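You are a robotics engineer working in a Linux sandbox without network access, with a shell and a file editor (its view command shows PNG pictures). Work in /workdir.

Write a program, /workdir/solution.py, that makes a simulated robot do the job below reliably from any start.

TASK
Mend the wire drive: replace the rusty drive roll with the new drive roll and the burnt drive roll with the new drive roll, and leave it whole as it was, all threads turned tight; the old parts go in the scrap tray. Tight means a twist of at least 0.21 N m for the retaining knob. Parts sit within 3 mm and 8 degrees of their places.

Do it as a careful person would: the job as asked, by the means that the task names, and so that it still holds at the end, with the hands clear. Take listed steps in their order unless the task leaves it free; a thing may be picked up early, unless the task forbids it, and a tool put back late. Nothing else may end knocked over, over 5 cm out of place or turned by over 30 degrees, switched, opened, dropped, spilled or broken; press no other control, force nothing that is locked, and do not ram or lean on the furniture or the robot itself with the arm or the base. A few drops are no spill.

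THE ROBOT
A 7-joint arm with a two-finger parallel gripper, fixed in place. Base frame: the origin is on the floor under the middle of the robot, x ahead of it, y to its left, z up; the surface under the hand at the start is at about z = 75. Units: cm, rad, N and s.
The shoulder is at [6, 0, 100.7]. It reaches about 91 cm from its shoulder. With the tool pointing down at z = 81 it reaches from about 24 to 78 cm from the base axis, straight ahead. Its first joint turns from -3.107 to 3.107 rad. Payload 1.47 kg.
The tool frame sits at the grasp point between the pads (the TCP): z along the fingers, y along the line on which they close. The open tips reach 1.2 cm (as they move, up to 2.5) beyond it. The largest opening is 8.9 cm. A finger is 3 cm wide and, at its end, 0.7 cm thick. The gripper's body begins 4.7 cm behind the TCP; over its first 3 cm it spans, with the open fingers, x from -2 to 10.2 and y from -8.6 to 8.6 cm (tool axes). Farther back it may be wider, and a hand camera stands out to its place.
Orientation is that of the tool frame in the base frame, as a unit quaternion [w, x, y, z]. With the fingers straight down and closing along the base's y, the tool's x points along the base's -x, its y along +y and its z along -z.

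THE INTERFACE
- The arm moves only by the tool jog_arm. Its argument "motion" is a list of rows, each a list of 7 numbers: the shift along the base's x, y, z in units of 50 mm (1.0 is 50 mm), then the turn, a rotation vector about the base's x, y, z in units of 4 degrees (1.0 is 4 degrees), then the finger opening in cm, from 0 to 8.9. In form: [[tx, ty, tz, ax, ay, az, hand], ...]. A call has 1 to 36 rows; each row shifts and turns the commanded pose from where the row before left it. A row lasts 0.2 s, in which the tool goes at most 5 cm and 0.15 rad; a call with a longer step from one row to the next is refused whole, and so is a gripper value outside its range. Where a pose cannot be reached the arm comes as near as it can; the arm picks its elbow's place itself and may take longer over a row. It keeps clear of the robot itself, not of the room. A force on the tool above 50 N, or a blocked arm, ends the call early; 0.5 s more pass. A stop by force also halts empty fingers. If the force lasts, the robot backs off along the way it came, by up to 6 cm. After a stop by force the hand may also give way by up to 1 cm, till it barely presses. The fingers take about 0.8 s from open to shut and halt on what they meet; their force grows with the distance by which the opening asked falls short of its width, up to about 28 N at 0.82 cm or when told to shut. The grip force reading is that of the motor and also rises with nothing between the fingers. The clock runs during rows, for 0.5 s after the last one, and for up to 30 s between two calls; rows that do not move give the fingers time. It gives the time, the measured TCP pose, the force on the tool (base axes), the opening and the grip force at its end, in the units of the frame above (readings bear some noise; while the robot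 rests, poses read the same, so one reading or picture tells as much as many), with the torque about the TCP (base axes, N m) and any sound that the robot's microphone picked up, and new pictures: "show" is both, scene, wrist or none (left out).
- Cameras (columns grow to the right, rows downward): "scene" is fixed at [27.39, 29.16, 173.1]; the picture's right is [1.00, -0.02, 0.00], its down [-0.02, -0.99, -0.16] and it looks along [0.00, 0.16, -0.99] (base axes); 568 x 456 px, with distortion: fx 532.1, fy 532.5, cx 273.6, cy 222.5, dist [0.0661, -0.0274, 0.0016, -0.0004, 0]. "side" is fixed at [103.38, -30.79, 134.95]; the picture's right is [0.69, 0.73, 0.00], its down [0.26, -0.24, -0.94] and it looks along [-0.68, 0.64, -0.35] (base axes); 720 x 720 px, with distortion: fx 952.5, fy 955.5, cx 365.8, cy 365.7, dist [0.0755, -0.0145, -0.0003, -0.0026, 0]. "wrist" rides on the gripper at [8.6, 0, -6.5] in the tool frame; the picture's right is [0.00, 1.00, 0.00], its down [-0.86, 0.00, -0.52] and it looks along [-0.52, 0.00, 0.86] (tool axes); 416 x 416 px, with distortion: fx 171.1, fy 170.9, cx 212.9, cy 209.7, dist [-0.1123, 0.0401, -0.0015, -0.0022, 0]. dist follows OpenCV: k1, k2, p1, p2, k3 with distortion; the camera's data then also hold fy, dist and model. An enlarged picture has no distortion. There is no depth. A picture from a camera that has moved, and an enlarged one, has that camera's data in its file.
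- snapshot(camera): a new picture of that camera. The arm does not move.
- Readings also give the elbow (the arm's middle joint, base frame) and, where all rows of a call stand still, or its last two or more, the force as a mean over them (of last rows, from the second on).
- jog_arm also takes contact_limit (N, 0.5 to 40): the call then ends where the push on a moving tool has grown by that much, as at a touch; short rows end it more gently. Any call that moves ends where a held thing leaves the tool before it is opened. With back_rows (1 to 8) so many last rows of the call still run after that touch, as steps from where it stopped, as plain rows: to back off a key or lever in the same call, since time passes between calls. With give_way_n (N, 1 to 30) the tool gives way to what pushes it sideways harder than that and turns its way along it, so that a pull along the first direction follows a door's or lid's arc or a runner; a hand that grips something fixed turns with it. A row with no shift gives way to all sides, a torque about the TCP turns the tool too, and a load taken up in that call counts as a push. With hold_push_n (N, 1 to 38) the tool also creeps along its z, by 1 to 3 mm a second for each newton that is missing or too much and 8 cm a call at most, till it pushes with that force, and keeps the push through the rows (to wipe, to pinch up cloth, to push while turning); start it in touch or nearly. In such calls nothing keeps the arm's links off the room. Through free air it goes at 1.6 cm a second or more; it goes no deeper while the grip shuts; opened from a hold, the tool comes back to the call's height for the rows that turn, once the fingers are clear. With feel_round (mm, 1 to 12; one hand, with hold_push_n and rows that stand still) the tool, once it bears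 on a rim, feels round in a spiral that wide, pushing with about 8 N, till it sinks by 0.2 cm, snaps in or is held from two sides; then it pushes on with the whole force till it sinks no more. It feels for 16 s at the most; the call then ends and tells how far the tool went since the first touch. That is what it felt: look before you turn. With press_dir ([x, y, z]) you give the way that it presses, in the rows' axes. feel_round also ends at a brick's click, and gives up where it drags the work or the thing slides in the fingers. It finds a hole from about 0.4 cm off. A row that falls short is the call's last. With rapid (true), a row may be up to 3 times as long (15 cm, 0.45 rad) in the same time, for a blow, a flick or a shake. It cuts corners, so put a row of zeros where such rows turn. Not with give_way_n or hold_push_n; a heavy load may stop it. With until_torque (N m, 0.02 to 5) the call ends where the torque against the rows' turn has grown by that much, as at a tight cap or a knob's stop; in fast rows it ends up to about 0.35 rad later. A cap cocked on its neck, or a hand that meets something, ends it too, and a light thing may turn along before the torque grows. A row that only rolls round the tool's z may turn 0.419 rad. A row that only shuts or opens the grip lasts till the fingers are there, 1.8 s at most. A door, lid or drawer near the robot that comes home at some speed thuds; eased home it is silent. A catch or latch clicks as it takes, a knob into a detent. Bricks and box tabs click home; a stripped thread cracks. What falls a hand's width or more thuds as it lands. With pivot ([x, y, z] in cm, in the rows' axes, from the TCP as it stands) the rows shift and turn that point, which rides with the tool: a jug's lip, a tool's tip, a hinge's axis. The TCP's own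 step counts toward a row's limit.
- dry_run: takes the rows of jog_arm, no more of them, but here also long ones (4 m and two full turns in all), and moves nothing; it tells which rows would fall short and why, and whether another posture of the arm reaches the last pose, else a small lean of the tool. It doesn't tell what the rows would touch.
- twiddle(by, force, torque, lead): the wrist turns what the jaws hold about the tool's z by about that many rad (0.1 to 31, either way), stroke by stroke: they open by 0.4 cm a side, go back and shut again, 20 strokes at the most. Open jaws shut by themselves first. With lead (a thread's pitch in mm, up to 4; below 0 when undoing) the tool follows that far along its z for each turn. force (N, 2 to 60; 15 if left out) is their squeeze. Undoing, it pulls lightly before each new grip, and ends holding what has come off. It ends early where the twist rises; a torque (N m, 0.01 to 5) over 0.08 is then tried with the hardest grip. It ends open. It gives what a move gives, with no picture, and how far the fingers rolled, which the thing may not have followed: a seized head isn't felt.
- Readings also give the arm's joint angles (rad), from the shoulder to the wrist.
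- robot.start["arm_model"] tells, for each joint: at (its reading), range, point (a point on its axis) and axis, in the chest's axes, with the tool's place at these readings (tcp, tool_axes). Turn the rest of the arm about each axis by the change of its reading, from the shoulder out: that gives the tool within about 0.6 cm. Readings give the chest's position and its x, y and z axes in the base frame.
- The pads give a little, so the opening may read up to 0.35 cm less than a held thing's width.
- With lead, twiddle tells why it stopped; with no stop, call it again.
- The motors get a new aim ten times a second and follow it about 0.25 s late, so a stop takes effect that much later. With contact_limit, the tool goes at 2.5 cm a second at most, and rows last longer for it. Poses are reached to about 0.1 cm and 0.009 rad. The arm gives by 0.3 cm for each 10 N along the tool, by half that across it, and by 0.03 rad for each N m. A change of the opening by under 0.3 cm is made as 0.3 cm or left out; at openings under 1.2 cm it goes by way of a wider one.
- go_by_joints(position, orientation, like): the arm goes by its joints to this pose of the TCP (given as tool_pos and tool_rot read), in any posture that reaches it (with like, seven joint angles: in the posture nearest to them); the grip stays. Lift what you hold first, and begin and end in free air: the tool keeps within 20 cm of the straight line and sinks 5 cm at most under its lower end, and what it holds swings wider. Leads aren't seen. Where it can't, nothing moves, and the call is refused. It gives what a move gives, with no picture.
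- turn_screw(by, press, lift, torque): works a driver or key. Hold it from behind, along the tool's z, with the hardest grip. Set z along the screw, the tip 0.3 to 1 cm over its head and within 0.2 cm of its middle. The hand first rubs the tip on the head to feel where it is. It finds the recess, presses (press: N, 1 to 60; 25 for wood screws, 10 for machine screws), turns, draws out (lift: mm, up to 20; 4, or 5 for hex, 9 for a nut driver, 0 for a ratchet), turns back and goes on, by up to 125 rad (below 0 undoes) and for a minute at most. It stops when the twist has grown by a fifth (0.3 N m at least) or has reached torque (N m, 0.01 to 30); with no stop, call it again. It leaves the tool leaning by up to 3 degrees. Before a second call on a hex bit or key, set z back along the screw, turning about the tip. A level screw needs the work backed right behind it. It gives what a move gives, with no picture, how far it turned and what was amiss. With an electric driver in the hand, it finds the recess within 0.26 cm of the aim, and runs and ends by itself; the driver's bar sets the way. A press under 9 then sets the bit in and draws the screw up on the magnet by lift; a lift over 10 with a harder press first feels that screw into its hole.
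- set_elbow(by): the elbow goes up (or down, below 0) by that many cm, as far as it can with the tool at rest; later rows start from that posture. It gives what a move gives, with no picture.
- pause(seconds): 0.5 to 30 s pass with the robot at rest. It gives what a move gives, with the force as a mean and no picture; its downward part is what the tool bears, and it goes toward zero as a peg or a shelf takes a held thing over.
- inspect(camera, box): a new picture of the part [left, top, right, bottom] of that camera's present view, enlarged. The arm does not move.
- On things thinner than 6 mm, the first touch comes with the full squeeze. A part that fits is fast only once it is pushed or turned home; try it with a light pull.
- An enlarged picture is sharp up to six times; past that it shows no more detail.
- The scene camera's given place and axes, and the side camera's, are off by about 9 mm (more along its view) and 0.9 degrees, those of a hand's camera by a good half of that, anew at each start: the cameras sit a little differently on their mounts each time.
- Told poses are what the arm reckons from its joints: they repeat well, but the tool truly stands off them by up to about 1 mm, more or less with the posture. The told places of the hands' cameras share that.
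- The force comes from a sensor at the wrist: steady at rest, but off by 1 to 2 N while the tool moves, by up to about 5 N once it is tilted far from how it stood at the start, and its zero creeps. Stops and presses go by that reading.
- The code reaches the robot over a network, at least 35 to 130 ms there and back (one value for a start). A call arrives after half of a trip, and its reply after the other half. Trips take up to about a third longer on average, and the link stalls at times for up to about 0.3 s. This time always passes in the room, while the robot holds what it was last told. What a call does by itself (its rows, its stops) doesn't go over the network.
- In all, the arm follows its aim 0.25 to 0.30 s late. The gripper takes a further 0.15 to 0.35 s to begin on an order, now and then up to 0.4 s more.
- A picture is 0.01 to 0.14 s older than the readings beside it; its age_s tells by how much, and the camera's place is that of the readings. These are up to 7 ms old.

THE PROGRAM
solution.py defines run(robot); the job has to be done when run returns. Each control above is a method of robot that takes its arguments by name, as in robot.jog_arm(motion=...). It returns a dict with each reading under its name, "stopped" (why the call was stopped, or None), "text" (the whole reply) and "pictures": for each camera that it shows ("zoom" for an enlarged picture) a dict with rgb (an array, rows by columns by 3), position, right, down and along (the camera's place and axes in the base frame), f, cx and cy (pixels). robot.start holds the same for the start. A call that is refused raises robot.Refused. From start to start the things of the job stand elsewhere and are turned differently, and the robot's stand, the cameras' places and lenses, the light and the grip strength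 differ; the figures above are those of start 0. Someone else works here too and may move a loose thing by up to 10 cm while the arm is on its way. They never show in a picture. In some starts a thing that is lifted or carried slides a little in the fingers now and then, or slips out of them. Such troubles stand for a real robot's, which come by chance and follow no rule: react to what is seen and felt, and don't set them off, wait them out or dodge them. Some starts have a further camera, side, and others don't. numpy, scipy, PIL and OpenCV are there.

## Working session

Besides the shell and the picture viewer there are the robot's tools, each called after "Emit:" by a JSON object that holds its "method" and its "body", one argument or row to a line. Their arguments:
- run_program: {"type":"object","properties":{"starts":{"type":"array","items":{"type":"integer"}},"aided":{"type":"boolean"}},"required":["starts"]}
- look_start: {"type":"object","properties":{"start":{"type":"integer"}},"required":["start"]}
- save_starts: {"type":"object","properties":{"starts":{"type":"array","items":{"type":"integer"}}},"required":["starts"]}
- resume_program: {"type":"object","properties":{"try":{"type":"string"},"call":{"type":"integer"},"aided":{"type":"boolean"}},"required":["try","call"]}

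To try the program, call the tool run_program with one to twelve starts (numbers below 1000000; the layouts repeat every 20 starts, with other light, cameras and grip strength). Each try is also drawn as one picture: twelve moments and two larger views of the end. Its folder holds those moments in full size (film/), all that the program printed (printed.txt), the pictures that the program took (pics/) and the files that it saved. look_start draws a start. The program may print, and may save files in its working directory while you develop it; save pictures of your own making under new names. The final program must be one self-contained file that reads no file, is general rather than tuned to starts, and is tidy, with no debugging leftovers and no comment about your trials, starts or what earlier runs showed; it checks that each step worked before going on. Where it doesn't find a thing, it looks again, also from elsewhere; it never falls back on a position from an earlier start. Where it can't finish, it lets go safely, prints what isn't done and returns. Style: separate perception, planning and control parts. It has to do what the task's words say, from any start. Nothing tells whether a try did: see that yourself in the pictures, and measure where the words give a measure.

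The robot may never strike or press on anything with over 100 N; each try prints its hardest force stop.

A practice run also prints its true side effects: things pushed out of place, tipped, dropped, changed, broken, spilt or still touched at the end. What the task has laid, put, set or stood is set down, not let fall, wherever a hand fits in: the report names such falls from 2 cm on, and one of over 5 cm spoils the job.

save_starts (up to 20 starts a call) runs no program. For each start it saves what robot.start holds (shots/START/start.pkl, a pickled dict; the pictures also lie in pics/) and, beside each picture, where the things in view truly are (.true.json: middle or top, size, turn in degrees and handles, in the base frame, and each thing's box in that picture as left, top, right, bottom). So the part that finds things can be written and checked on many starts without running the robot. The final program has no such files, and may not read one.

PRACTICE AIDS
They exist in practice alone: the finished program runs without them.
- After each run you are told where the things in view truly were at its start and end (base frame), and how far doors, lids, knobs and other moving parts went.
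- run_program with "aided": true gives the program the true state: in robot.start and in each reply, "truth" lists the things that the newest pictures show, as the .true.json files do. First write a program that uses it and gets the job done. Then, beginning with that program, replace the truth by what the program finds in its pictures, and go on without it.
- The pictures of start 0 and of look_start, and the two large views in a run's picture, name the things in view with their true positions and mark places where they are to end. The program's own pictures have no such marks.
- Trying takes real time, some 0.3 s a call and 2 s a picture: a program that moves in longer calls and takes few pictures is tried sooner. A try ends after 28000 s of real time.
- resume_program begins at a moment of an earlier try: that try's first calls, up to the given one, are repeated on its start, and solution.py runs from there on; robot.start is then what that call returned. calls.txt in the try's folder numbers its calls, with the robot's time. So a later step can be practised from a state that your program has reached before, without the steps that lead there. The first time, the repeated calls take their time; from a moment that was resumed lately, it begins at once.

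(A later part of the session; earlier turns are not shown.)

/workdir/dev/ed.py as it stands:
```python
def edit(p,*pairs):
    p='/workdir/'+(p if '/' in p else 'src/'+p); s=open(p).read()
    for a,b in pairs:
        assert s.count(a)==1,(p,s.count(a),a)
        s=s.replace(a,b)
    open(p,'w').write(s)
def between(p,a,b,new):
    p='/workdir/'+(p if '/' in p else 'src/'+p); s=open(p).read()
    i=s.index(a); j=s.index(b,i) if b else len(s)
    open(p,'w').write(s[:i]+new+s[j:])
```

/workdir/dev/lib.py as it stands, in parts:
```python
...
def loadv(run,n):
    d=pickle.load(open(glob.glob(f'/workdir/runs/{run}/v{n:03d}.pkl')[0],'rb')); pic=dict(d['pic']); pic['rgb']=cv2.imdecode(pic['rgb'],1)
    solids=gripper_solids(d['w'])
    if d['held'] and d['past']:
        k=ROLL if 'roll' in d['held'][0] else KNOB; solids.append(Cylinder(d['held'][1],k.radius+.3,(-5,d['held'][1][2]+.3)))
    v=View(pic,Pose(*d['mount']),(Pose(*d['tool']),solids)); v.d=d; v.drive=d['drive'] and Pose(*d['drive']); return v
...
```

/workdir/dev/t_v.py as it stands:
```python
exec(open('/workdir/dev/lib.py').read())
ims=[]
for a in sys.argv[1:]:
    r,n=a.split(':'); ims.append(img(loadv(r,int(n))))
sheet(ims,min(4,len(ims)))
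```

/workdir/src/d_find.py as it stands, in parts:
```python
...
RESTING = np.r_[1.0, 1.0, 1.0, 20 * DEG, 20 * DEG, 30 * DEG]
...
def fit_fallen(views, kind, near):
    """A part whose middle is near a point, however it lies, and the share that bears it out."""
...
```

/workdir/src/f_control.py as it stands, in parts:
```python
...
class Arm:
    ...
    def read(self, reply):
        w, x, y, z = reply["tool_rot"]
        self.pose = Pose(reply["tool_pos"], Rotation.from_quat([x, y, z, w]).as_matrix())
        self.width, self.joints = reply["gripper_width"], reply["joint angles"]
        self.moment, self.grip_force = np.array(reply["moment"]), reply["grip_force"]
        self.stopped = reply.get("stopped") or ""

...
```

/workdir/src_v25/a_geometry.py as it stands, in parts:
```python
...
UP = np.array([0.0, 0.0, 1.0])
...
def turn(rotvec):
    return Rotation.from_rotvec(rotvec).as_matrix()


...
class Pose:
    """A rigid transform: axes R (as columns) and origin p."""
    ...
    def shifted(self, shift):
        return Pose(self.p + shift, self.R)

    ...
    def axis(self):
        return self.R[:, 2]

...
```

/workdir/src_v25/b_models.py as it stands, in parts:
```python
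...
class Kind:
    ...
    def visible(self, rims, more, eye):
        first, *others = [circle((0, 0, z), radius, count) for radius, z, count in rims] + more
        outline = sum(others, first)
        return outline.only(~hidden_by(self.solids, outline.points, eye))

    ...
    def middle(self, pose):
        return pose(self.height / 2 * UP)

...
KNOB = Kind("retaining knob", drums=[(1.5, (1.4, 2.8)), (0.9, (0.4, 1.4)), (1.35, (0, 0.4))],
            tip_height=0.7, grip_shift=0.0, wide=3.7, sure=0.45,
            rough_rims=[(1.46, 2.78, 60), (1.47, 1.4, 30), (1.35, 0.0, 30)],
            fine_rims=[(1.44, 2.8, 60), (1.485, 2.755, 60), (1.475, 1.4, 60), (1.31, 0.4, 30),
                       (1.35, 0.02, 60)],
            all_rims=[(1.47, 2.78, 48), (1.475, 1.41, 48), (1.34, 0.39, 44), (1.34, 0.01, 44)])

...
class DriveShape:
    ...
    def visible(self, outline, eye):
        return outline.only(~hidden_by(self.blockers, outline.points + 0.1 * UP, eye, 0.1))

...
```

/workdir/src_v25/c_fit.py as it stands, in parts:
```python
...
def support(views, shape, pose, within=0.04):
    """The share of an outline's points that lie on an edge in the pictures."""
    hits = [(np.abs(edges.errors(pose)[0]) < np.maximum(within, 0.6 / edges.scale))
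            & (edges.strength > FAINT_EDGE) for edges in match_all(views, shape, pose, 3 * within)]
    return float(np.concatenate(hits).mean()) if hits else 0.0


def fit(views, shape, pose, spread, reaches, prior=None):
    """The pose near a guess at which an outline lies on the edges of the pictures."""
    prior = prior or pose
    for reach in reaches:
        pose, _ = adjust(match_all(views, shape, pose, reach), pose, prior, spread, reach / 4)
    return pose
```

Emit:
{"method": "run_program", "body": {
  "starts": [13,19,2,3,4,5,26,33]
}}

```text
start 13: the program ran to its end; ended at 444 s after 126 calls; force stops 0; side effects: none; picture: runs/030_start13/film.png
truly, at the start (base frame, cm): new drive roll middle [5.0, 47.7, 75.4], turned 82.0 degrees; new drive roll middle [11.1, 66.2, 75.7], turned 30.0 degrees; retaining knob middle [22.3, 57.3, 83.6], turned 0.0 degrees; retaining knob middle [30.7, 57.3, 83.6], turned 0.0 degrees; rusty drive roll middle [22.3, 57.3, 81.5], turned 0.0 degrees; burnt drive roll middle [30.7, 57.3, 81.5], turned 0.0 degrees; scrap tray top [44.1, 61.0, 75.4], turned 0.0 degrees; red valve knob middle [0.2, 53.0, 75.9], turned 0.0 degrees; red float middle [3.3, 58.5, 75.9], turned 0.0 degrees; hose tail middle [-0.7, 63.0, 77.5], turned 0.0 degrees; tube cover middle [2.5, 69.0, 80.1], turned 0.0 degrees; flow meter block middle [-15.0, 58.0, 78.3], turned 0.0 degrees; wire drive middle [26.5, 61.5, 79.8], turned 0.0 degrees; flow tube middle [-4.0, 69.8, 79.2], turned 0.0 degrees
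truly, at the end (base frame, cm): new drive roll middle [5.0, 47.7, 75.4], turned 82.0 degrees; new drive roll middle [11.1, 66.2, 75.7], turned 30.0 degrees; retaining knob middle [34.5, 53.9, 81.4], turned 87.0 degrees; retaining knob middle [30.7, 57.3, 83.6], turned 0.0 degrees; rusty drive roll middle [22.3, 57.3, 81.5], turned 0.0 degrees; burnt drive roll middle [30.7, 57.3, 81.5], turned 0.0 degrees; scrap tray top [44.1, 61.0, 75.4], turned 0.0 degrees; wire drive middle [26.5, 61.5, 79.8], turned 0.0 degrees; scrap tray middle [44.1, 61.0, 76.2], turned 0.0 degrees; red float middle [3.3, 58.5, 75.9], turned 0.0 degrees; red valve knob middle [0.2, 53.0, 75.9], turned 0.0 degrees; tube cover middle [2.5, 69.0, 80.1], turned 0.0 degrees; hose tail middle [-0.7, 63.0, 77.5], turned 0.0 degrees; wire drive leaflet middle [28.5, 84.2, 87.3], turned 0.0 degrees; bracket top middle [59.2, 49.5, 76.3], turned 90.0 degrees; bracket web middle [59.2, 64.0, 78.1], turned 90.0 degrees
dropping retaining knob [-3.87 0.47 3.70 y155.3 t0.7]
the retaining knob slipped out of the fingers; trying again
RECOVERED
 clock 444.2

start 19: the program ran to its end; ended at 1801 s after 737 calls; force stops 0; side effects: wd knob on the floor; picture: runs/030_start19/film.png
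truly, at the start (base frame, cm): new drive roll middle [11.3, 60.5, 75.7], turned 10.0 degrees; new drive roll middle [12.4, 70.5, 75.7], turned -75.0 degrees; retaining knob middle [22.3, 62.3, 83.6], turned 0.0 degrees; retaining knob middle [30.7, 62.3, 83.6], turned 0.0 degrees; rusty drive roll middle [22.3, 62.3, 81.5], turned 0.0 degrees; burnt drive roll middle [30.7, 62.3, 81.5], turned 0.0 degrees; scrap tray top [44.1, 66.0, 75.4], turned 0.0 degrees; red valve knob middle [0.2, 58.0, 75.9], turned 0.0 degrees; red float middle [3.3, 63.5, 75.9], turned 0.0 degrees; hose tail middle [-0.7, 68.0, 77.5], turned 0.0 degrees; flow meter block middle [-15.0, 63.0, 78.3], turned 0.0 degrees; wire drive middle [26.5, 66.5, 79.8], turned 0.0 degrees; tube cover middle [2.5, 74.0, 80.1], turned 0.0 degrees
truly, at the end (base frame, cm): new drive roll middle [22.3, 62.3, 81.5], turned 120.0 degrees; new drive roll middle [12.4, 70.5, 75.7], turned -75.0 degrees; retaining knob middle [44.6, -0.7, 1.4], turned -50.0 degrees; retaining knob middle [30.7, 62.3, 83.6], turned 0.0 degrees; rusty drive roll middle [43.7, 68.8, 76.1], turned -80.0 degrees; burnt drive roll middle [30.7, 62.3, 81.5], turned 0.0 degrees; scrap tray top [44.1, 66.0, 75.4], turned 0.0 degrees; wire drive middle [26.5, 66.5, 79.8], turned 0.0 degrees; scrap tray middle [44.1, 66.0, 76.2], turned 0.0 degrees; red float middle [3.3, 63.5, 75.9], turned 0.0 degrees; red valve knob middle [0.2, 58.0, 75.9], turned 0.0 degrees; tube cover middle [2.5, 74.0, 80.1], turned 0.0 degrees; hose tail middle [-0.7, 68.0, 77.5], turned 0.0 degrees; wire drive leaflet middle [28.5, 89.2, 87.3], turned 0.0 degrees; bracket top middle [59.2, 54.5, 76.3], turned 90.0 degrees; bracket web middle [59.2, 69.0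, 78.1], turned 90.0 degrees
dropping retaining knob [2.81 -1.96 5.36 y-1.7 t0.2]
the retaining knob slipped out of the fingers; trying again
the retaining knob was not found; trying again
the retaining knob was not found; trying again
Stopped: the retaining knob was not found. Not done: replacing the rusty drive roll, replacing the burnt drive roll, the last look at the scrap tray.
 clock 1801.3

start 2: the program ran to its end; ended at 1079 s after 525 calls; force stops 0; side effects: wd knob on the floor; picture: runs/030_start2/film.png
truly, at the start (base frame, cm): new drive roll middle [2.0, 50.5, 75.7], turned -132.0 degrees; new drive roll middle [6.7, 64.8, 75.7], turned -130.0 degrees; retaining knob middle [17.3, 57.3, 83.6], turned 0.0 degrees; retaining knob middle [25.7, 57.3, 83.6], turned 0.0 degrees; rusty drive roll middle [17.3, 57.3, 81.5], turned 0.0 degrees; burnt drive roll middle [25.7, 57.3, 81.5], turned 0.0 degrees; scrap tray top [39.1, 61.0, 75.4], turned 0.0 degrees; bracket top middle [54.2, 49.5, 76.3], turned 90.0 degrees; bracket foot middle [63.2, 53.5, 76.3], turned 90.0 degrees; scrap tray middle [39.1, 61.0, 76.2], turned 0.0 degrees; bracket web middle [54.2, 64.0, 78.1], turned 90.0 degrees
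truly, at the end (base frame, cm): new drive roll middle [17.3, 57.3, 81.5], turned -120.0 degrees; new drive roll middle [6.7, 64.8, 75.7], turned -130.0 degrees; retaining knob middle [22.9, 13.6, 1.5], turned -159.0 degrees; retaining knob middle [25.7, 57.3, 83.6], turned 0.0 degrees; rusty drive roll middle [38.9, 63.8, 76.1], turned 70.0 degrees; burnt drive roll middle [25.7, 57.3, 81.5], turned 0.0 degrees; scrap tray top [39.1, 61.0, 75.4], turned 0.0 degrees; wire drive middle [21.5, 61.5, 79.8], turned 0.0 degrees; scrap tray middle [39.1, 61.0, 76.2], turned 0.0 degrees; red float middle [-1.7, 58.5, 75.9], turned 0.0 degrees; red valve knob middle [-4.8, 53.0, 75.9], turned 0.0 degrees; tube cover middle [-2.5, 69.0, 80.1], turned 0.0 degrees; hose tail middle [-5.7, 63.0, 77.5], turned 0.0 degrees; wire drive leaflet middle [23.5, 84.2, 87.3], turned 0.0 degrees; bracket top middle [54.2, 49.5, 76.3], turned 90.0 degrees; bracket web middle [54.2, 64.0, 78.1], turned 90.0 degrees
the new drive roll needs a new grip; trying again
dropping retaining knob [-1.15 3.85 3.41 y33.8 t0.1]
the retaining knob slipped out of the fingers; trying again
the retaining knob needs a new grip; trying again
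the retaining knob needs a new grip; trying again
the retaining knob needs a new grip; trying again
the retaining knob needs a new grip; trying again
the retaining knob needs a new grip; trying again
the retaining knob needs a new grip; trying again
the retaining knob needs a new grip; trying again
Stopped: the retaining knob needs a new grip. Not done: replacing the rusty drive roll, replacing the burnt drive roll, the last look at the scrap tray.
 clock 1079.1

start 3: the program ran to its end; ended at 699 s after 279 calls; force stops 0; side effects: none; picture: runs/030_start3/film.png
truly, at the start (base frame, cm): new drive roll middle [16.2, 46.9, 75.2], turned 46.0 degrees; new drive roll middle [9.3, 59.9, 75.7], turned -111.0 degrees; retaining knob middle [22.3, 57.3, 83.6], turned 0.0 degrees; retaining knob middle [30.7, 57.3, 83.6], turned 0.0 degrees; rusty drive roll middle [22.3, 57.3, 81.5], turned 0.0 degrees; burnt drive roll middle [30.7, 57.3, 81.5], turned 0.0 degrees; scrap tray top [44.1, 61.0, 75.4], turned 0.0 degrees; red valve knob middle [0.2, 53.0, 75.9], turned 0.0 degrees; red float middle [3.3, 58.5, 75.9], turned 0.0 degrees; hose tail middle [-0.7, 63.0, 77.5], turned 0.0 degrees; flow meter block middle [-15.0, 58.0, 78.3], turned 0.0 degrees; tube cover middle [2.5, 69.0, 80.1], turned 0.0 degrees; flow tube middle [-4.0, 69.8, 79.2], turned 0.0 degrees; pressure gauge middle [-15.0, 69.5, 77.5], turned 0.0 degrees; wire drive middle [26.5, 61.5, 79.8], turned 0.0 degrees
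truly, at the end (base frame, cm): new drive roll middle [16.2, 46.9, 75.2], turned 46.0 degrees; new drive roll middle [9.3, 59.9, 75.7], turned -111.0 degrees; retaining knob middle [16.4, 70.2, 76.5], turned 173.0 degrees; retaining knob middle [30.7, 57.3, 83.6], turned 0.0 degrees; rusty drive roll middle [22.3, 57.3, 81.5], turned 0.0 degrees; burnt drive roll middle [30.7, 57.3, 81.5], turned 0.0 degrees; scrap tray top [44.1, 61.0, 75.4], turned 0.0 degrees; wire drive middle [26.5, 61.5, 79.8], turned 0.0 degrees; scrap tray middle [44.1, 61.0, 76.2], turned 0.0 degrees; red float middle [3.3, 58.5, 75.9], turned 0.0 degrees; red valve knob middle [0.2, 53.0, 75.9], turned 0.0 degrees; tube cover middle [2.5, 69.0, 80.1], turned 0.0 degrees; hose tail middle [-0.7, 63.0, 77.5], turned 0.0 degrees; wire drive leaflet middle [28.5, 84.2, 87.3], turned 0.0 degrees; bracket top middle [59.2, 49.5, 76.3], turned 90.0 degrees; bracket web middle [59.2, 64.0, 78.1], turned 90.0 degrees
dropping retaining knob [-1.07 3.83 3.43 y63.5 t0.5]
the retaining knob slipped out of the fingers; trying again
the hand has no room at the retaining knob; trying again
the hand has no room at the retaining knob; trying again
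the hand has no room at the retaining knob; trying again
the hand has no room at the retaining knob; trying again
the hand has no room at the retaining knob; trying again
the hand has no room at the retaining knob; trying again
the hand has no room at the retaining knob; trying again
Stopped: the hand has no room at the retaining knob. Not done: replacing the rusty drive roll, replacing the burnt drive roll, the last look at the scrap tray.
 clock 698.9

start 4: the program ran to its end; ended at 624 s after 168 calls; force stops 0; side effects: none; picture: runs/030_start4/film.png
truly, at the start (base frame, cm): new drive roll middle [11.1, 46.9, 75.7], turned 15.0 degrees; new drive roll middle [14.4, 55.5, 75.7], turned -88.0 degrees; retaining knob middle [27.3, 52.3, 83.6], turned 0.0 degrees; retaining knob middle [35.7, 52.3, 83.6], turned 0.0 degrees; rusty drive roll middle [27.3, 52.3, 81.5], turned 0.0 degrees; burnt drive roll middle [35.7, 52.3, 81.5], turned 0.0 degrees; scrap tray top [49.1, 56.0, 75.4], turned 0.0 degrees; wire drive middle [31.5, 56.5, 79.8], turned 0.0 degrees; red valve knob middle [5.2, 48.0, 75.9], turned 0.0 degrees; red float middle [8.3, 53.5, 75.9], turned 0.0 degrees; hose tail middle [4.3, 58.0, 77.5], turned 0.0 degrees; tube cover middle [7.5, 64.0, 80.1], turned 0.0 degrees
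truly, at the end (base frame, cm): new drive roll middle [11.1, 46.9, 75.7], turned 15.0 degrees; new drive roll middle [27.3, 52.3, 81.5], turned -60.0 degrees; retaining knob middle [27.3, 52.3, 83.6], turned -10.0 degrees; retaining knob middle [35.7, 52.3, 83.6], turned 0.0 degrees; rusty drive roll middle [49.1, 58.8, 76.1], turned 60.0 degrees; burnt drive roll middle [35.7, 52.3, 81.5], turned 0.0 degrees; scrap tray top [49.1, 56.0, 75.4], turned 0.0 degrees; wire drive middle [31.5, 56.5, 79.8], turned 0.0 degrees; scrap tray middle [49.1, 56.0, 76.2], turned 0.0 degrees; red float middle [8.3, 53.5, 75.9], turned 0.0 degrees; red valve knob middle [5.2, 48.0, 75.9], turned 0.0 degrees; tube cover middle [7.5, 64.0, 80.1], turned 0.0 degrees; hose tail middle [4.3, 58.0, 77.5], turned 0.0 degrees; wire drive leaflet middle [33.5, 79.2, 87.3], turned 0.0 degrees; bracket top middle [64.2, 44.5, 76.3], turned 90.0 degrees; bracket web middle [64.2, 59.0, 78.1], turned 90.0 degrees
dropping retaining knob [-4.23 0.03 3.24 y5.2 t0.1]
the retaining knob slipped out of the fingers; trying again
RECOVERED
 clock 624.2

start 5: the program ran to its end; ended at 734 s after 261 calls; force stops 0; side effects: none; picture: runs/030_start5/film.png
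truly, at the start (base frame, cm): new drive roll middle [16.0, 49.9, 75.7], turned 120.0 degrees; new drive roll middle [11.2, 62.8, 75.7], turned -21.0 degrees; retaining knob middle [27.3, 57.3, 83.6], turned 0.0 degrees; retaining knob middle [35.7, 57.3, 83.6], turned 0.0 degrees; rusty drive roll middle [27.3, 57.3, 81.5], turned 0.0 degrees; burnt drive roll middle [35.7, 57.3, 81.5], turned 0.0 degrees; scrap tray top [49.1, 61.0, 75.4], turned 0.0 degrees; flow meter block middle [-10.0, 58.0, 78.3], turned 0.0 degrees; red valve knob middle [5.2, 53.0, 75.9], turned 0.0 degrees; hose tail middle [4.3, 63.0, 77.5], turned 0.0 degrees; red float middle [8.3, 58.5, 75.9], turned 0.0 degrees; pressure gauge middle [-10.0, 69.5, 77.5], turned 0.0 degrees; flow tube middle [1.0, 69.8, 79.2], turned 0.0 degrees; tube cover middle [7.5, 69.0, 80.1], turned 0.0 degrees; sintered filter middle [-16.2, 67.0, 75.9], turned 0.0 degrees; flow tube middle [-21.0, 69.8, 79.2], turned 0.0 degrees
truly, at the end (base frame, cm): new drive roll middle [16.0, 49.9, 75.7], turned 120.0 degrees; new drive roll middle [11.2, 62.8, 75.7], turned -21.0 degrees; retaining knob middle [31.3, 62.5, 82.0], turned 140.0 degrees; retaining knob middle [35.7, 57.3, 83.6], turned 0.0 degrees; rusty drive roll middle [27.3, 57.3, 81.5], turned 0.0 degrees; burnt drive roll middle [35.7, 57.3, 81.5], turned 0.0 degrees; scrap tray top [49.1, 61.0, 75.4], turned 0.0 degrees; wire drive middle [31.5, 61.5, 79.8], turned 0.0 degrees; scrap tray middle [49.1, 61.0, 76.2], turned 0.0 degrees; red float middle [8.3, 58.5, 75.9], turned 0.0 degrees; red valve knob middle [5.2, 53.0, 75.9], turned 0.0 degrees; tube cover middle [7.5, 69.0, 80.1], turned 0.0 degrees; hose tail middle [4.3, 63.0, 77.5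], turned 0.0 degrees; wire drive leaflet middle [33.5, 84.2, 87.3], turned 0.0 degrees; bracket top middle [64.2, 49.5, 76.3], turned 90.0 degrees; bracket web middle [64.2, 64.0, 78.1], turned 90.0 degrees
dropping retaining knob [-4.05 0.25 3.67 y154.4 t0.3]
the retaining knob slipped out of the fingers; trying again
the fingers met something beside the retaining knob; trying again
the fingers met something beside the retaining knob; trying again
the fingers met something beside the retaining knob; trying again
the fingers met something beside the retaining knob; trying again
the fingers met something beside the retaining knob; trying again
the fingers met something beside the retaining knob; trying again
the fingers met something beside the retaining knob; trying again
Stopped: the hand has no room at the retaining knob. Not done: replacing the rusty drive roll, replacing the burnt drive roll, the last look at the scrap tray.
 clock 734.4

start 26: the program ran to its end; ended at 898 s after 300 calls; force stops 0; side effects: none; picture: runs/030_start26/film.png
truly, at the start (base frame, cm): new drive roll middle [28.1, 29.1, 75.7], turned -46.0 degrees; new drive roll middle [32.0, 35.6, 75.5], turned 38.0 degrees; retaining knob middle [38.6, 21.2, 83.6], turned -45.0 degrees; retaining knob middle [44.5, 15.3, 83.6], turned -45.0 degrees; rusty drive roll middle [38.6, 21.2, 81.5], turned -45.0 degrees; burnt drive roll middle [44.5, 15.3, 81.5], turned -45.0 degrees; scrap tray top [56.6, 8.4, 75.4], turned -45.0 degrees; wire drive middle [44.5, 21.2, 79.8], turned -45.0 degrees; scrap tray middle [56.6, 8.4, 76.2], turned -45.0 degrees; bracket top middle [59.2, -10.4, 76.3], turned 45.0 degrees; bracket web middle [69.4, -0.1, 78.1], turned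 45.0 degrees; wire drive leaflet middle [62.0, 35.8, 87.3], turned -45.0 degrees; red float middle [26.0, 35.5, 75.9], turned -45.0 degrees
truly, at the end (base frame, cm): new drive roll middle [38.6, 21.2, 81.5], turned 15.0 degrees; new drive roll middle [32.0, 35.6, 75.5], turned 38.0 degrees; retaining knob middle [38.6, 21.2, 83.6], turned 144.0 degrees; retaining knob middle [44.5, 15.3, 83.6], turned -45.0 degrees; rusty drive roll middle [58.8, 10.3, 76.1], turned -110.0 degrees; burnt drive roll middle [44.5, 15.3, 81.5], turned -45.0 degrees; scrap tray top [56.6, 8.4, 75.4], turned -45.0 degrees; wire drive middle [44.5, 21.2, 79.8], turned -45.0 degrees; scrap tray middle [56.6, 8.4, 76.2], turned -45.0 degrees; red float middle [26.0, 35.5, 75.9], turned -45.0 degrees; red valve knob middle [19.9, 33.8, 75.9], turned -45.0 degrees; tube cover middle [32.9, 43.5, 80.1], turned -45.0 degrees; hose tail middle [26.4, 41.5, 77.5], turned -45.0 degrees; wire drive leaflet middle [62.0, 35.8, 87.3], turned -45.0 degrees; bracket top middle [59.2, -10.4, 76.3], turned 45.0 degrees; bracket web middle [69.4, -0.1, 78.1], turned 45.0 degrees
the new drive roll needs a new grip; trying again
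dropping retaining knob [-3.08 1.54 3.59 y-12.2 t0.2]
the retaining knob slipped out of the fingers; trying again
the retaining knob needs a new grip; trying again
RECOVERED
 clock 897.9

start 33: the program ran to its end; ended at 845 s after 279 calls; force stops 0; side effects: none; picture: runs/030_start33/film.png
truly, at the start (base frame, cm): new drive roll middle [5.0, 47.7, 75.4], turned 82.0 degrees; new drive roll middle [11.1, 66.2, 75.7], turned 30.0 degrees; retaining knob middle [22.3, 57.3, 83.6], turned 0.0 degrees; retaining knob middle [30.7, 57.3, 83.6], turned 0.0 degrees; rusty drive roll middle [22.3, 57.3, 81.5], turned 0.0 degrees; burnt drive roll middle [30.7, 57.3, 81.5], turned 0.0 degrees; scrap tray top [44.1, 61.0, 75.4], turned 0.0 degrees; wire drive middle [26.5, 61.5, 79.8], turned 0.0 degrees; red valve knob middle [0.2, 53.0, 75.9], turned 0.0 degrees; red float middle [3.3, 58.5, 75.9], turned 0.0 degrees
truly, at the end (base frame, cm): new drive roll middle [5.0, 47.7, 75.4], turned 82.0 degrees; new drive roll middle [22.3, 57.3, 81.5], turned -120.0 degrees; retaining knob middle [22.3, 57.3, 83.6], turned 40.0 degrees; retaining knob middle [30.7, 57.3, 83.6], turned 0.0 degrees; rusty drive roll middle [44.0, 63.9, 76.1], turned -70.0 degrees; burnt drive roll middle [30.7, 57.3, 81.5], turned 0.0 degrees; scrap tray top [44.1, 61.0, 75.4], turned 0.0 degrees; wire drive middle [26.5, 61.5, 79.8], turned 0.0 degrees; scrap tray middle [44.1, 61.0, 76.2], turned 0.0 degrees; red float middle [3.3, 58.5, 75.9], turned 0.0 degrees; red valve knob middle [0.2, 53.0, 75.9], turned 0.0 degrees; tube cover middle [2.5, 69.0, 80.1], turned 0.0 degrees; hose tail middle [-0.7, 63.0, 77.5], turned 0.0 degrees; wire drive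 leaflet middle [28.5, 84.2, 87.3], turned 0.0 degrees; bracket top middle [59.2, 49.5, 76.3], turned 90.0 degrees; bracket web middle [59.2, 64.0, 78.1], turned 90.0 degrees
dropping retaining knob [-2.98 1.52 3.65 y12.5 t0.4]
the retaining knob slipped out of the fingers; trying again
the retaining knob is no longer where it was; trying again
the retaining knob needs a new grip; trying again
RECOVERED
 clock 845.3
```

```bash
cd /workdir; for r in 2 5 3; do echo == $r; grep -E "DROP|fit_fallen|> (pick|park|lower)|plan_grasp|fit_held|plan_setting|trying|fit_part|is_black" runs/030_start$r/log.txt | cut -c1-200 | sed -n '/DROP/,$p' | awk '!/fit_fallen.* 0\.[0-3][0-9] /' | head -42; done
```

```text
== 2
 464.7 DROP retaining knob [20.37 61.17 84.15 y34.0 t0.2]
the retaining knob slipped out of the fingers; trying again
 470.4    fit_part v58 [17.28 57.32 82.13 y0.2 t0.1] 0.02 0.0s
 470.4    fit_part v58 [17.28 57.32 82.52 y0.2 t0.1] 0.17 0.0s
 470.4    fit_part v58 [17.27 57.32 82.72 y0.2 t0.4] 0.08 0.0s
 470.4    fit_part v58 [17.29 57.32 82.94 y0.2 t0.3] 0.12 0.0s
 470.4    fit_part v58 [17.28 57.32 83.37 y0.2 t0.3] 0.08 0.0s
 470.4    fit_part v58 [17.29 57.32 83.55 y0.2 t0.2] 0.05 0.0s
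 558.1    fit_fallen v79 [18.44 70.83 74.64 y-4.2 t1.8] 0.67 16.4s
 558.1    is_black v79 True[0.41 0.4  0.39] 0.0s
 558.1 > pick retaining knob
 583.7    plan_grasp v84 [18.44 70.82 78.23 y40.0 t24.0] held [-1.45 0.00 3.29 y44.2 t24.0] room 0.07 1.4s
 602.8    fit_part v85 [18.32 70.91 74.64 y-5.3 t2.1] 0.90 0.0s
 610.9 > park retaining knob 
 610.9    plan_setting_down v85 [13.56 53.91 83.54 y50.0 t23.9] part [13.50 53.90 79.94 y4.8 t0.0] room 1.00 0.0s
 621.0    fit_held v87 [-1.62 -0.19 2.70 y46.6 t40.9] 0.63 0.9s
 621.0    plan_setting_down v87 [13.61 54.01 83.36 y50.0 t28.9] part [13.52 53.92 80.21 y3.4 t12.0] room 0.85 0.1s
 621.0 > lower retaining knob 
the retaining knob needs a new grip; trying again
 639.9    fit_part v89 [17.35 57.32 82.11 y0.2 t0.5] 0.28 0.0s
 639.9    fit_part v89 [17.35 57.33 82.43 y0.2 t0.1] 0.32 0.0s
 639.9    fit_part v89 [17.35 57.33 82.74 y0.2 t0.2] 0.20 0.0s
 639.9    fit_part v89 [17.35 57.33 82.89 y0.2 t0.3] 0.20 0.0s
 639.9    fit_part v89 [17.35 57.33 83.38 y0.2 t0.2] 0.20 0.0s
 639.9    fit_part v89 [17.35 57.33 83.68 y0.2 t0.1] 0.08 0.0s
 652.1    is_black v97 True[0.4  0.39 0.38] 0.0s
 652.1 > pick retaining knob
 652.1    plan_grasp v97 [13.75 54.16 82.99 y40.0 t0.0] held [0.00 0.00 3.20 y41.3 t0.0] room 1.02 0.2s
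 659.2    fit_part v98 [14.00 54.17 79.80 y-1.4 t4.5] 0.72 0.1s
 667.5 > park retaining knob 
 667.5    plan_setting_down v98 [13.58 53.98 83.18 y50.0 t4.5] part [13.56 53.91 79.93 y8.6 t0.0] room 1.13 0.0s
 675.9    fit_held v100 [0.28 0.13 3.07 y40.9 t4.8] 0.49 1.0s
 675.9    plan_setting_down v100 [13.46 53.87 82.99 y50.0 t4.8] part [13.50 53.90 79.91 y9.1 t0.0] room 1.21 0.1s
 675.9 > lower retaining knob 
the retaining knob needs a new grip; trying again
 693.3    fit_part v102 [17.32 57.33 82.01 y0.2 t0.3] 0.25 0.0s
 693.3    fit_part v102 [17.31 57.34 82.42 y0.2 t0.2] 0.25 0.0s
 693.3    fit_part v102 [17.30 57.33 82.68 y0.2 t0.5] 0.18 0.0s
 693.3    fit_part v102 [17.31 57.34 82.93 y0.2 t0.4] 0.20 0.0s
 693.3    fit_part v102 [17.31 57.34 83.25 y0.2 t0.3] 0.15 0.0s
 693.3    fit_part v102 [17.31 57.34 83.49 y0.2 t0.2] 0.13 0.0s
 705.3    is_black v109 True[0.44 0.43 0.42] 0.0s
== 5
 257.9 DROP retaining knob [27.54 57.61 84.48 y154.8 t0.4]
the retaining knob slipped out of the fingers; trying again
 267.2    fit_part v19 [27.40 57.31 82.27 y0.3 t0.1] 0.05 0.0s
 267.2    fit_part v19 [27.40 57.32 82.55 y0.3 t0.2] 0.18 0.0s
 267.2    fit_part v19 [27.39 57.31 82.82 y0.3 t0.4] 0.12 0.0s
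 267.2    fit_part v19 [27.40 57.31 82.92 y0.3 t0.4] 0.15 0.0s
 267.2    fit_part v19 [27.40 57.32 83.36 y0.3 t0.1] 0.08 0.0s
 267.2    fit_part v19 [27.40 57.31 83.68 y0.3 t0.0] 0.07 0.0s
 355.8    fit_fallen v40 [30.56 62.40 80.76 y-3.4 t31.1] 0.49 15.1s
 355.8    is_black v40 True[0.22 0.21 0.2 ] 0.0s
 355.8 > pick retaining knob
 355.8    plan_grasp v40 [32.23 62.58 84.16 y6.0 t0.0] held [-1.68 0.00 3.40 y9.5 t31.1] room -0.29 0.2s
 379.0    fit_part v41 [30.89 62.39 80.56 y-2.8 t23.9] 0.68 0.0s
the fingers met something beside the retaining knob; trying again
 393.2    fit_part v43 [27.40 57.31 82.24 y0.4 t0.1] 0.10 0.0s
 393.2    fit_part v43 [27.40 57.31 82.65 y0.4 t0.1] 0.17 0.0s
 393.2    fit_part v43 [27.40 57.31 82.81 y0.4 t0.3] 0.20 0.0s
 393.2    fit_part v43 [27.41 57.31 83.04 y0.4 t0.3] 0.12 0.0s
 393.2    fit_part v43 [27.41 57.31 83.34 y0.4 t0.2] 0.12 0.0s
 393.2    fit_part v43 [27.41 57.31 83.70 y0.4 t0.1] 0.08 0.0s
 406.8    fit_fallen v49 [32.06 62.54 83.17 y-172.2 t28.1] 0.63 15.7s
 406.8    is_black v49 True[0.21 0.2  0.2 ] 0.0s
 406.8 > pick retaining knob
 406.8    plan_grasp v49 [31.85 62.57 83.73 y0.6 t4.8] held [0.25 -0.00 0.54 y172.2 t24.0] room -0.31 0.2s
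 430.7    fit_part v50 [32.02 62.44 83.20 y-173.8 t30.6] 0.69 0.1s
the fingers met something beside the retaining knob; trying again
 444.9    fit_part v52 [27.40 57.30 82.20 y0.3 t0.1] 0.08 0.0s
 444.9    fit_part v52 [27.40 57.30 82.55 y0.3 t0.2] 0.15 0.0s
 444.9    fit_part v52 [27.40 57.30 82.82 y0.3 t0.1] 0.08 0.0s
 444.9    fit_part v52 [27.41 57.30 83.05 y0.3 t0.1] 0.13 0.0s
 444.9    fit_part v52 [27.40 57.30 83.40 y0.3 t0.3] 0.07 0.0s
 444.9    fit_part v52 [27.41 57.30 83.68 y0.3 t0.2] 0.08 0.0s
 458.5    fit_fallen v58 [30.56 62.38 80.75 y-9.2 t31.6] 0.50 15.9s
 458.5    is_black v58 True[0.22 0.22 0.21] 0.0s
 458.5 > pick retaining knob
 458.5    plan_grasp v58 [31.06 62.44 84.14 y6.3 t0.0] held [-0.50 0.00 3.39 y15.5 t31.6] room -0.30 0.2s
 482.2    fit_part v59 [29.97 62.63 81.08 y-14.9 t45.9] 0.77 0.0s
the fingers met something beside the retaining knob; trying again
 496.4    fit_part v61 [27.38 57.31 82.21 y0.3 t0.2] 0.10 0.0s
 496.4    fit_part v61 [27.38 57.31 82.59 y0.3 t0.2] 0.15 0.0s
 496.4    fit_part v61 [27.38 57.31 82.82 y0.3 t0.1] 0.13 0.0s
 496.4    fit_part v61 [27.38 57.31 82.98 y0.3 t0.2] 0.15 0.0s
== 3
 263.2 DROP retaining knob [25.45 61.14 84.15 y63.1 t0.4]
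the retaining knob slipped out of the fingers; trying again
 270.1    fit_part v19 [22.30 57.36 82.06 y-0.4 t0.3] 0.10 0.0s
 270.1    fit_part v19 [22.30 57.35 82.51 y-0.4 t0.2] 0.15 0.0s
 270.1    fit_part v19 [22.30 57.36 82.78 y-0.4 t0.2] 0.23 0.0s
 270.1    fit_part v19 [22.30 57.36 82.99 y-0.4 t0.1] 0.10 0.0s
 270.1    fit_part v19 [22.30 57.35 83.32 y-0.4 t0.1] 0.13 0.0s
 270.1    fit_part v19 [22.30 57.36 83.67 y-0.4 t0.3] 0.12 0.0s
 283.9    fit_fallen v25 [22.11 60.66 79.42 y-3.1 t8.2] 0.66 15.0s
 358.4    fit_fallen v40 [16.28 68.85 76.33 y-6.4 t89.5] 0.71 15.7s
 358.4    is_black v40 True[0.36 0.35 0.34] 0.0s
 358.4 > pick retaining knob
 384.0    plan_grasp v45 None 0.1s
the hand has no room at the retaining knob; trying again
 389.5    fit_part v47 [22.34 57.33 82.26 y-0.4 t0.2] 0.17 0.0s
 389.5    fit_part v47 [22.34 57.32 82.48 y-0.4 t0.2] 0.17 0.0s
 389.5    fit_part v47 [22.34 57.32 82.75 y-0.4 t0.1] 0.23 0.0s
 389.5    fit_part v47 [22.33 57.33 83.10 y-0.4 t0.2] 0.12 0.0s
 389.5    fit_part v47 [22.34 57.32 83.28 y-0.4 t0.2] 0.15 0.0s
 389.5    fit_part v47 [22.34 57.33 83.63 y-0.4 t0.1] 0.13 0.0s
 402.2    fit_fallen v53 [16.30 68.85 76.39 y2.5 t90.0] 0.73 16.1s
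 402.2    is_black v53 True[0.35 0.34 0.34] 0.0s
 402.2 > pick retaining knob
 428.0    plan_grasp v58 None 0.1s
the hand has no room at the retaining knob; trying again
 433.6    fit_part v60 [22.31 57.34 82.08 y-0.4 t0.4] 0.07 0.0s
 433.6    fit_part v60 [22.31 57.34 82.54 y-0.4 t0.0] 0.20 0.0s
 433.6    fit_part v60 [22.31 57.34 82.72 y-0.4 t0.2] 0.17 0.0s
 433.6    fit_part v60 [22.31 57.34 82.99 y-0.4 t0.3] 0.15 0.0s
 433.6    fit_part v60 [22.31 57.34 83.34 y-0.4 t0.1] 0.17 0.0s
 433.6    fit_part v60 [22.31 57.34 83.68 y-0.4 t0.2] 0.10 0.0s
 446.5    fit_fallen v66 [16.30 68.83 76.42 y-21.2 t89.7] 0.77 16.4s
 446.5    is_black v66 True[0.37 0.37 0.36] 0.0s
 446.5 > pick retaining knob
 472.7    plan_grasp v71 None 0.1s
the hand has no room at the retaining knob; trying again
 478.2    fit_part v73 [22.31 57.35 82.06 y-0.4 t0.4] 0.07 0.0s
 478.2    fit_part v73 [22.31 57.34 82.53 y-0.4 t0.2] 0.17 0.0s
 478.2    fit_part v73 [22.31 57.35 82.72 y-0.4 t0.3] 0.22 0.0s
 478.2    fit_part v73 [22.30 57.35 82.84 y-0.4 t0.4] 0.20 0.0s
 478.2    fit_part v73 [22.31 57.34 83.31 y-0.4 t0.3] 0.17 0.0s
 478.2    fit_part v73 [22.31 57.35 83.59 y-0.4 t0.1] 0.10 0.0s
```

```bash
cd /workdir; python3 dev/t_v.py 030_start2:75 030_start2:76 030_start2:85 030_start2:87 030_start2:93 030_start2:94 030_start2:98 030_start2:100 030_start5:36 030_start5:37 030_start5:40 030_start5:41;  grep -E "fit_fallen|> (pick|park|lower)|plan_grasp|fit_held|plan_setting|trying" runs/030_start2/log.txt | cut -c1-200 | tail -32
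```

```text
 832.1 > pick retaining knob
 832.1    plan_grasp v137 [13.65 53.94 82.94 y40.0 t5.0] held [-0.00 -0.00 3.20 y40.0 t0.0] room 1.25 0.2s
 847.5 > park retaining knob 
 847.5    plan_setting_down v138 [13.57 53.80 83.03 y50.0 t5.1] part [13.51 53.87 79.95 y14.3 t0.0] room 1.08 0.0s
 856.1    fit_held v140 [0.03 0.11 3.00 y35.7 t6.7] 0.52 0.9s
 856.1    plan_setting_down v140 [13.74 53.88 82.92 y50.0 t6.7] part [13.50 53.93 79.92 y14.3 t0.0] room 1.02 0.1s
 856.1 > lower retaining knob 
the retaining knob needs a new grip; trying again
 886.0 > pick retaining knob
 886.0    plan_grasp v150 [13.62 54.21 83.04 y40.0 t0.0] held [0.00 0.00 3.20 y45.7 t0.0] room 1.10 0.2s
 901.3 > park retaining knob 
 901.3    plan_setting_down v151 [13.55 53.98 83.15 y50.0 t4.5] part [13.53 53.90 79.94 y6.8 t0.0] room 1.13 0.0s
 909.7    fit_held v153 [0.01 0.04 3.13 y42.7 t4.2] 0.52 1.0s
 909.7    plan_setting_down v153 [13.33 53.75 83.04 y50.0 t4.2] part [13.49 53.92 79.92 y7.3 t0.0] room 1.08 0.0s
 909.7 > lower retaining knob 
the retaining knob needs a new grip; trying again
 938.8 > pick retaining knob
 938.8    plan_grasp v163 [13.54 53.84 83.07 y40.0 t7.0] held [-0.00 -0.00 3.20 y40.3 t0.0] room 1.41 0.2s
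 954.5 > park retaining knob 
 954.5    plan_setting_down v164 [13.74 53.89 83.12 y50.0 t6.9] part [13.53 53.88 79.92 y10.9 t0.0] room 1.11 0.1s
 963.1    fit_held v166 [0.22 0.09 2.94 y39.2 t7.8] 0.53 0.9s
 963.1    plan_setting_down v166 [13.33 54.00 82.87 y-140.0 t7.8] part [13.50 53.91 79.93 y-179.2 t0.0] room 1.13 0.1s
 963.1 > lower retaining knob 
the retaining knob needs a new grip; trying again
1020.5    fit_fallen v186 [13.76 54.12 82.86 y44.3 t9.8] 0.59 14.5s
1020.5 > pick retaining knob
1020.5    plan_grasp v186 [13.52 53.80 83.30 y61.4 t17.9] held [0.25 -0.00 0.54 y15.7 t24.0] room 0.96 0.8s
1051.0 > park retaining knob 
1051.0    plan_setting_down v187 [13.55 53.94 83.45 y60.0 t24.0] part [13.53 53.90 82.95 y41.4 t46.8] room 1.21 0.2s
1060.4    fit_held v189 [0.37 0.10 0.44 y21.6 t18.4] 0.72 1.0s
1060.4    plan_setting_down v189 [13.39 53.87 83.50 y60.0 t30.0] part [13.49 53.93 82.92 y38.4 t48.4] room 0.88 0.2s
1060.4 > lower retaining knob 
```

View /workdir/pics/t.png

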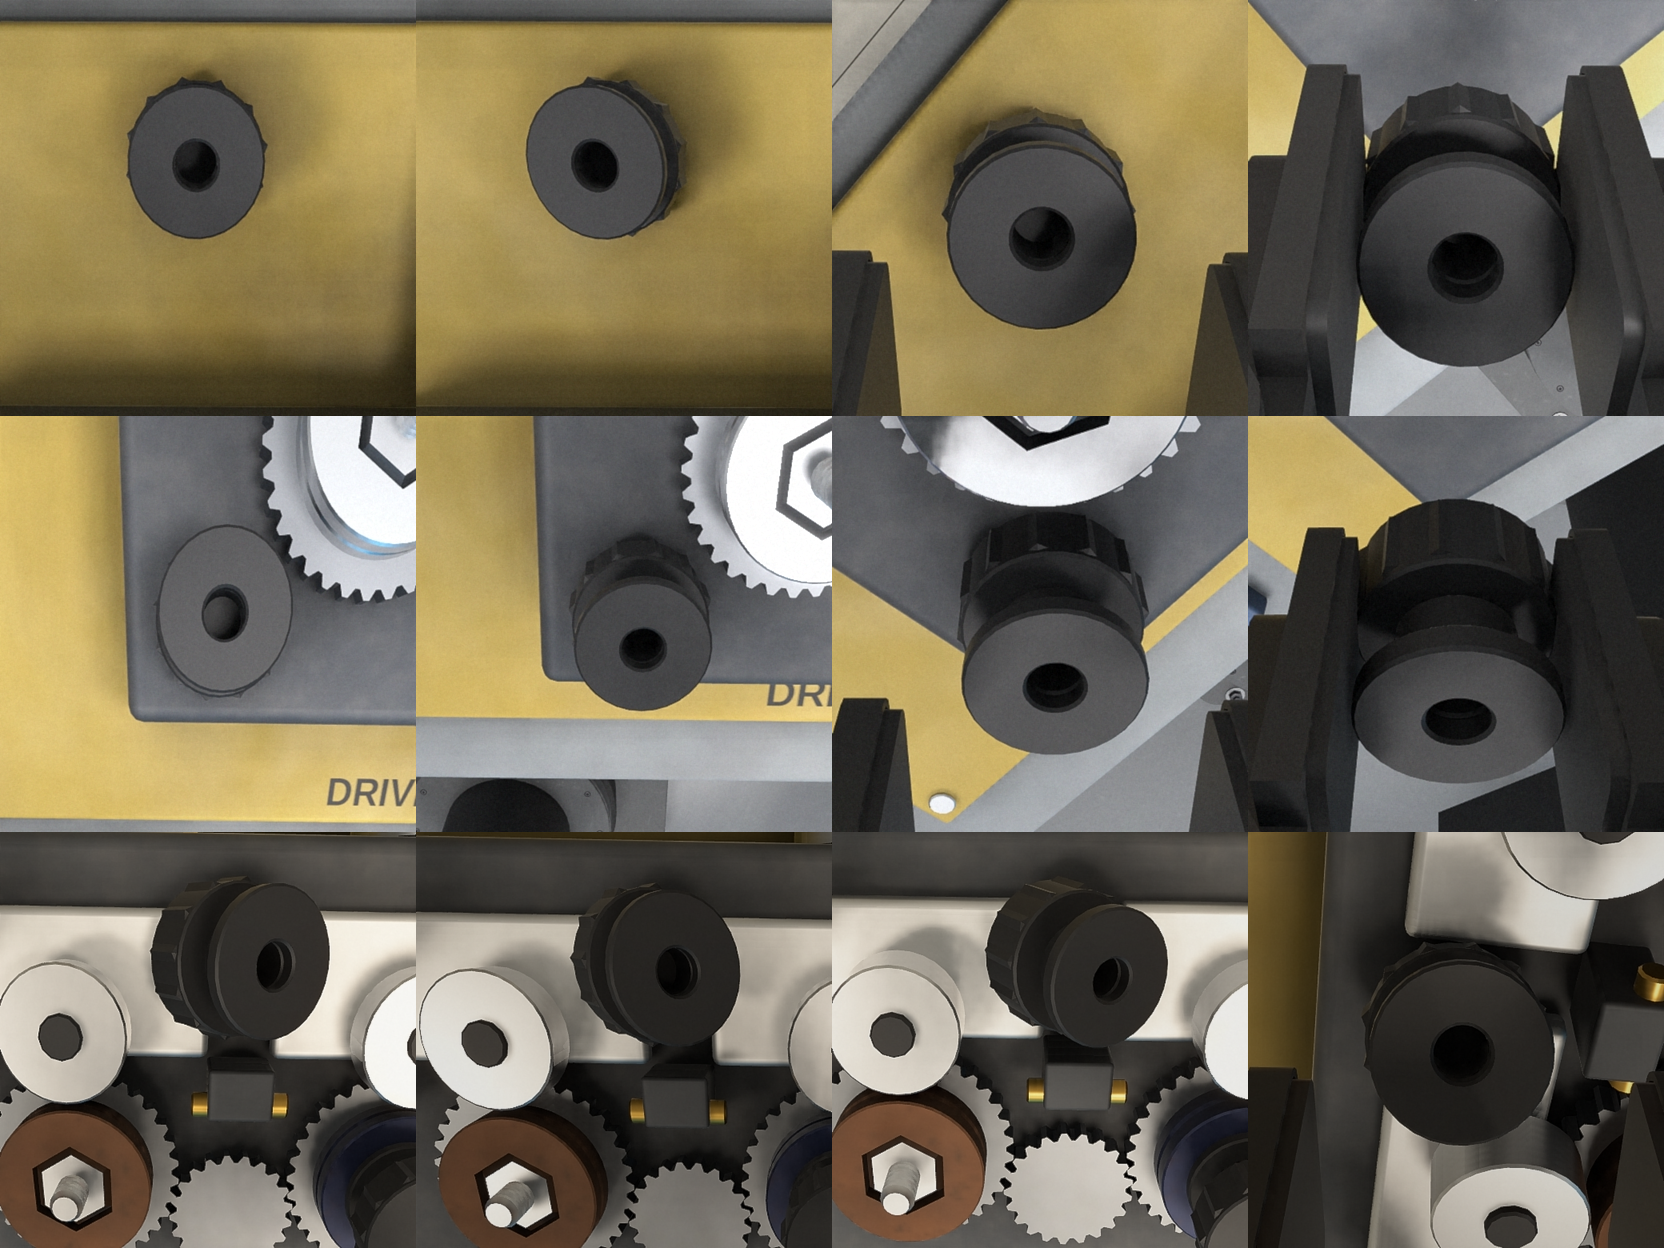

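```bash
cd /workdir; cp -r src src_v30; cat > /tmp/e1.py <<'EOF'
exec(open('/workdir/dev/ed.py').read())
edit('b_models.py',("""            all_rims=[(1.47, 2.78, 48), (1.475, 1.41, 48), (1.34, 0.39, 44), (1.34, 0.01, 44)])""",
"""            all_rims=[(1.47, 2.78, 48), (1.475, 1.41, 48), (1.34, 0.39, 44), (1.34, 0.01, 44),
                      (0.44, 0.0, 30)])"""))
EOF
python3 /tmp/e1.py; cat > /tmp/t.py <<'EOF'
exec(open('/workdir/dev/lib.py').read())
import re,multiprocessing as mp
def hole(z): return lambda eye: KNOB.visible([(0.44,z,30)],[],eye)
def do(c):
    r,n=c; L=open(f'/workdir/runs/{r}/log.txt').read()
    near=np.array(eval(re.search(r'fallen\? retaining knob v%d (\[.*\])'%n,L)[1])); vs=[loadv(r,n+i) for i in range(5)]
    p,s=fit_fallen(vs,KNOB,near)
    f=p@Pose(2.8*UP,turn([np.pi,0,0])); out=[]
    for dz in (-.4,0,.4):
        q=fit(vs,KNOB.contour,f.shifted(dz*p.axis),RESTING,(0.35,0.25,0.15,0.1,0.06)); out.append(f'{KNOB.middle(q).round(2)} {q.axis.round(2)} {support(vs,KNOB.contour,q):.2f}')
    return f'{r} {n} {KNOB.middle(p).round(2)} {p.axis.round(2)} {s:.2f} holes top {support(vs,hole(2.8),p,.08):.2f} bottom {support(vs,hole(0),p,.08):.2f}\n     flipped '+' | '.join(out)
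cv2.setNumThreads(1)
with mp.Pool(2) as p:
    for l in p.imap(do,[('030_start2',75),('030_start2',182),('030_start5',36),('030_start5',45),('030_start5',54),('030_start3',36),('029_start17',124),('029_start17',134),('029_start8',72),('019_start0',19)]): print(l,flush=True)
EOF
OMP_NUM_THREADS=1 python3 /tmp/t.py
```

```text
030_start2 75 [18.42 70.87 76.03] [-0.02  0.03  1.  ] 0.67 holes top 0.81 bottom 0.00
     flipped [18.4  70.89 76.49] [-0.01 -0.   -1.  ] 0.81 | [18.41 70.88 76.49] [-0.   -0.01 -1.  ] 0.80 | [18.39 70.9  76.48] [-0.02  0.   -1.  ] 0.82
030_start2 182 [13.68 54.13 81.46] [-0.07  0.02 -1.  ] 0.69 holes top 0.00 bottom 0.96
     flipped [13.72 54.09 81.14] [0.06 0.   1.  ] 0.49 | [13.73 54.16 81.17] [ 0.06 -0.06  1.  ] 0.46 | [13.74 54.18 81.22] [ 0.06 -0.09  0.99] 0.45
030_start5 36 [31.37 62.48 81.94] [-0.46 -0.02 -0.89] 0.69 holes top 0.00 bottom 0.99
     flipped [31.32 62.43 81.9 ] [0.46 0.11 0.88] 0.47 | [31.27 62.47 81.97] [0.52 0.04 0.85] 0.48 | [31.27 62.47 81.99] [0.52 0.04 0.85] 0.47
030_start5 45 [31.38 62.46 81.89] [-0.46 -0.03 -0.89] 0.63 holes top 0.00 bottom 1.00
     flipped [31.33 62.39 81.84] [0.47 0.12 0.88] 0.45 | [31.28 62.46 81.89] [0.52 0.05 0.85] 0.50 | [31.28 62.46 81.9 ] [0.52 0.05 0.85] 0.49
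030_start5 54 [31.38 62.47 81.98] [-0.46 -0.01 -0.89] 0.69 holes top 0.00 bottom 1.00
     flipped [31.31 62.41 81.92] [0.49 0.11 0.87] 0.47 | [31.29 62.48 81.98] [0.53 0.03 0.85] 0.48 | [31.29 62.48 81.98] [0.53 0.03 0.85] 0.48
030_start3 36 [16.47 70.23 76.34] [0.13 0.99 0.01] 0.73 holes top 0.28 bottom 0.00
     flipped [16.44 70.12 77.1 ] [-0.1  -0.99  0.03] 0.26 | [16.4  70.25 76.28] [-0.14 -0.99 -0.01] 0.42 | [16.46 70.67 76.42] [-0.13 -0.99 -0.07] 0.32
029_start17 124 [23.25 48.89 81.4 ] [-0.04  0.05  1.  ] 0.69 holes top 0.00 bottom 0.00
     flipped [23.24 48.89 81.76] [ 0.03 -0.14 -0.99] 0.31 | [23.24 48.88 81.77] [ 0.01 -0.15 -0.99] 0.31 | [23.25 48.88 81.77] [ 0.03 -0.15 -0.99] 0.30
029_start17 134 [23.2  48.86 81.37] [0.2  0.04 0.98] 0.49 holes top 0.00 bottom 0.00
     flipped [23.31 48.84 81.77] [-0.13 -0.17 -0.98] 0.31 | [23.31 48.84 81.77] [-0.14 -0.17 -0.98] 0.31 | [23.3  48.85 81.76] [-0.17 -0.15 -0.97] 0.29
029_start8 72 [ 8.67 48.5  81.37] [-0.04  0.14  0.99] 0.55 holes top 0.00 bottom 0.00
     flipped [ 8.67 48.6  81.62] [ 0.06 -0.17 -0.98] 0.32 | [ 8.67 48.6  81.64] [ 0.06 -0.18 -0.98] 0.32 | [ 8.68 48.58 81.71] [ 0.06 -0.2  -0.98] 0.29
019_start0 19 [28.51 49.02 81.8 ] [-0.5  -0.83 -0.24] 0.76 holes top 0.00 bottom 0.72
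     flipped [28.69 49.27 81.88] [0.49 0.84 0.22] 0.17 | [28.55 48.98 82.02] [0.5  0.83 0.23] 0.41 | [28.28 48.58 81.74] [0.52 0.84 0.14] 0.35
```

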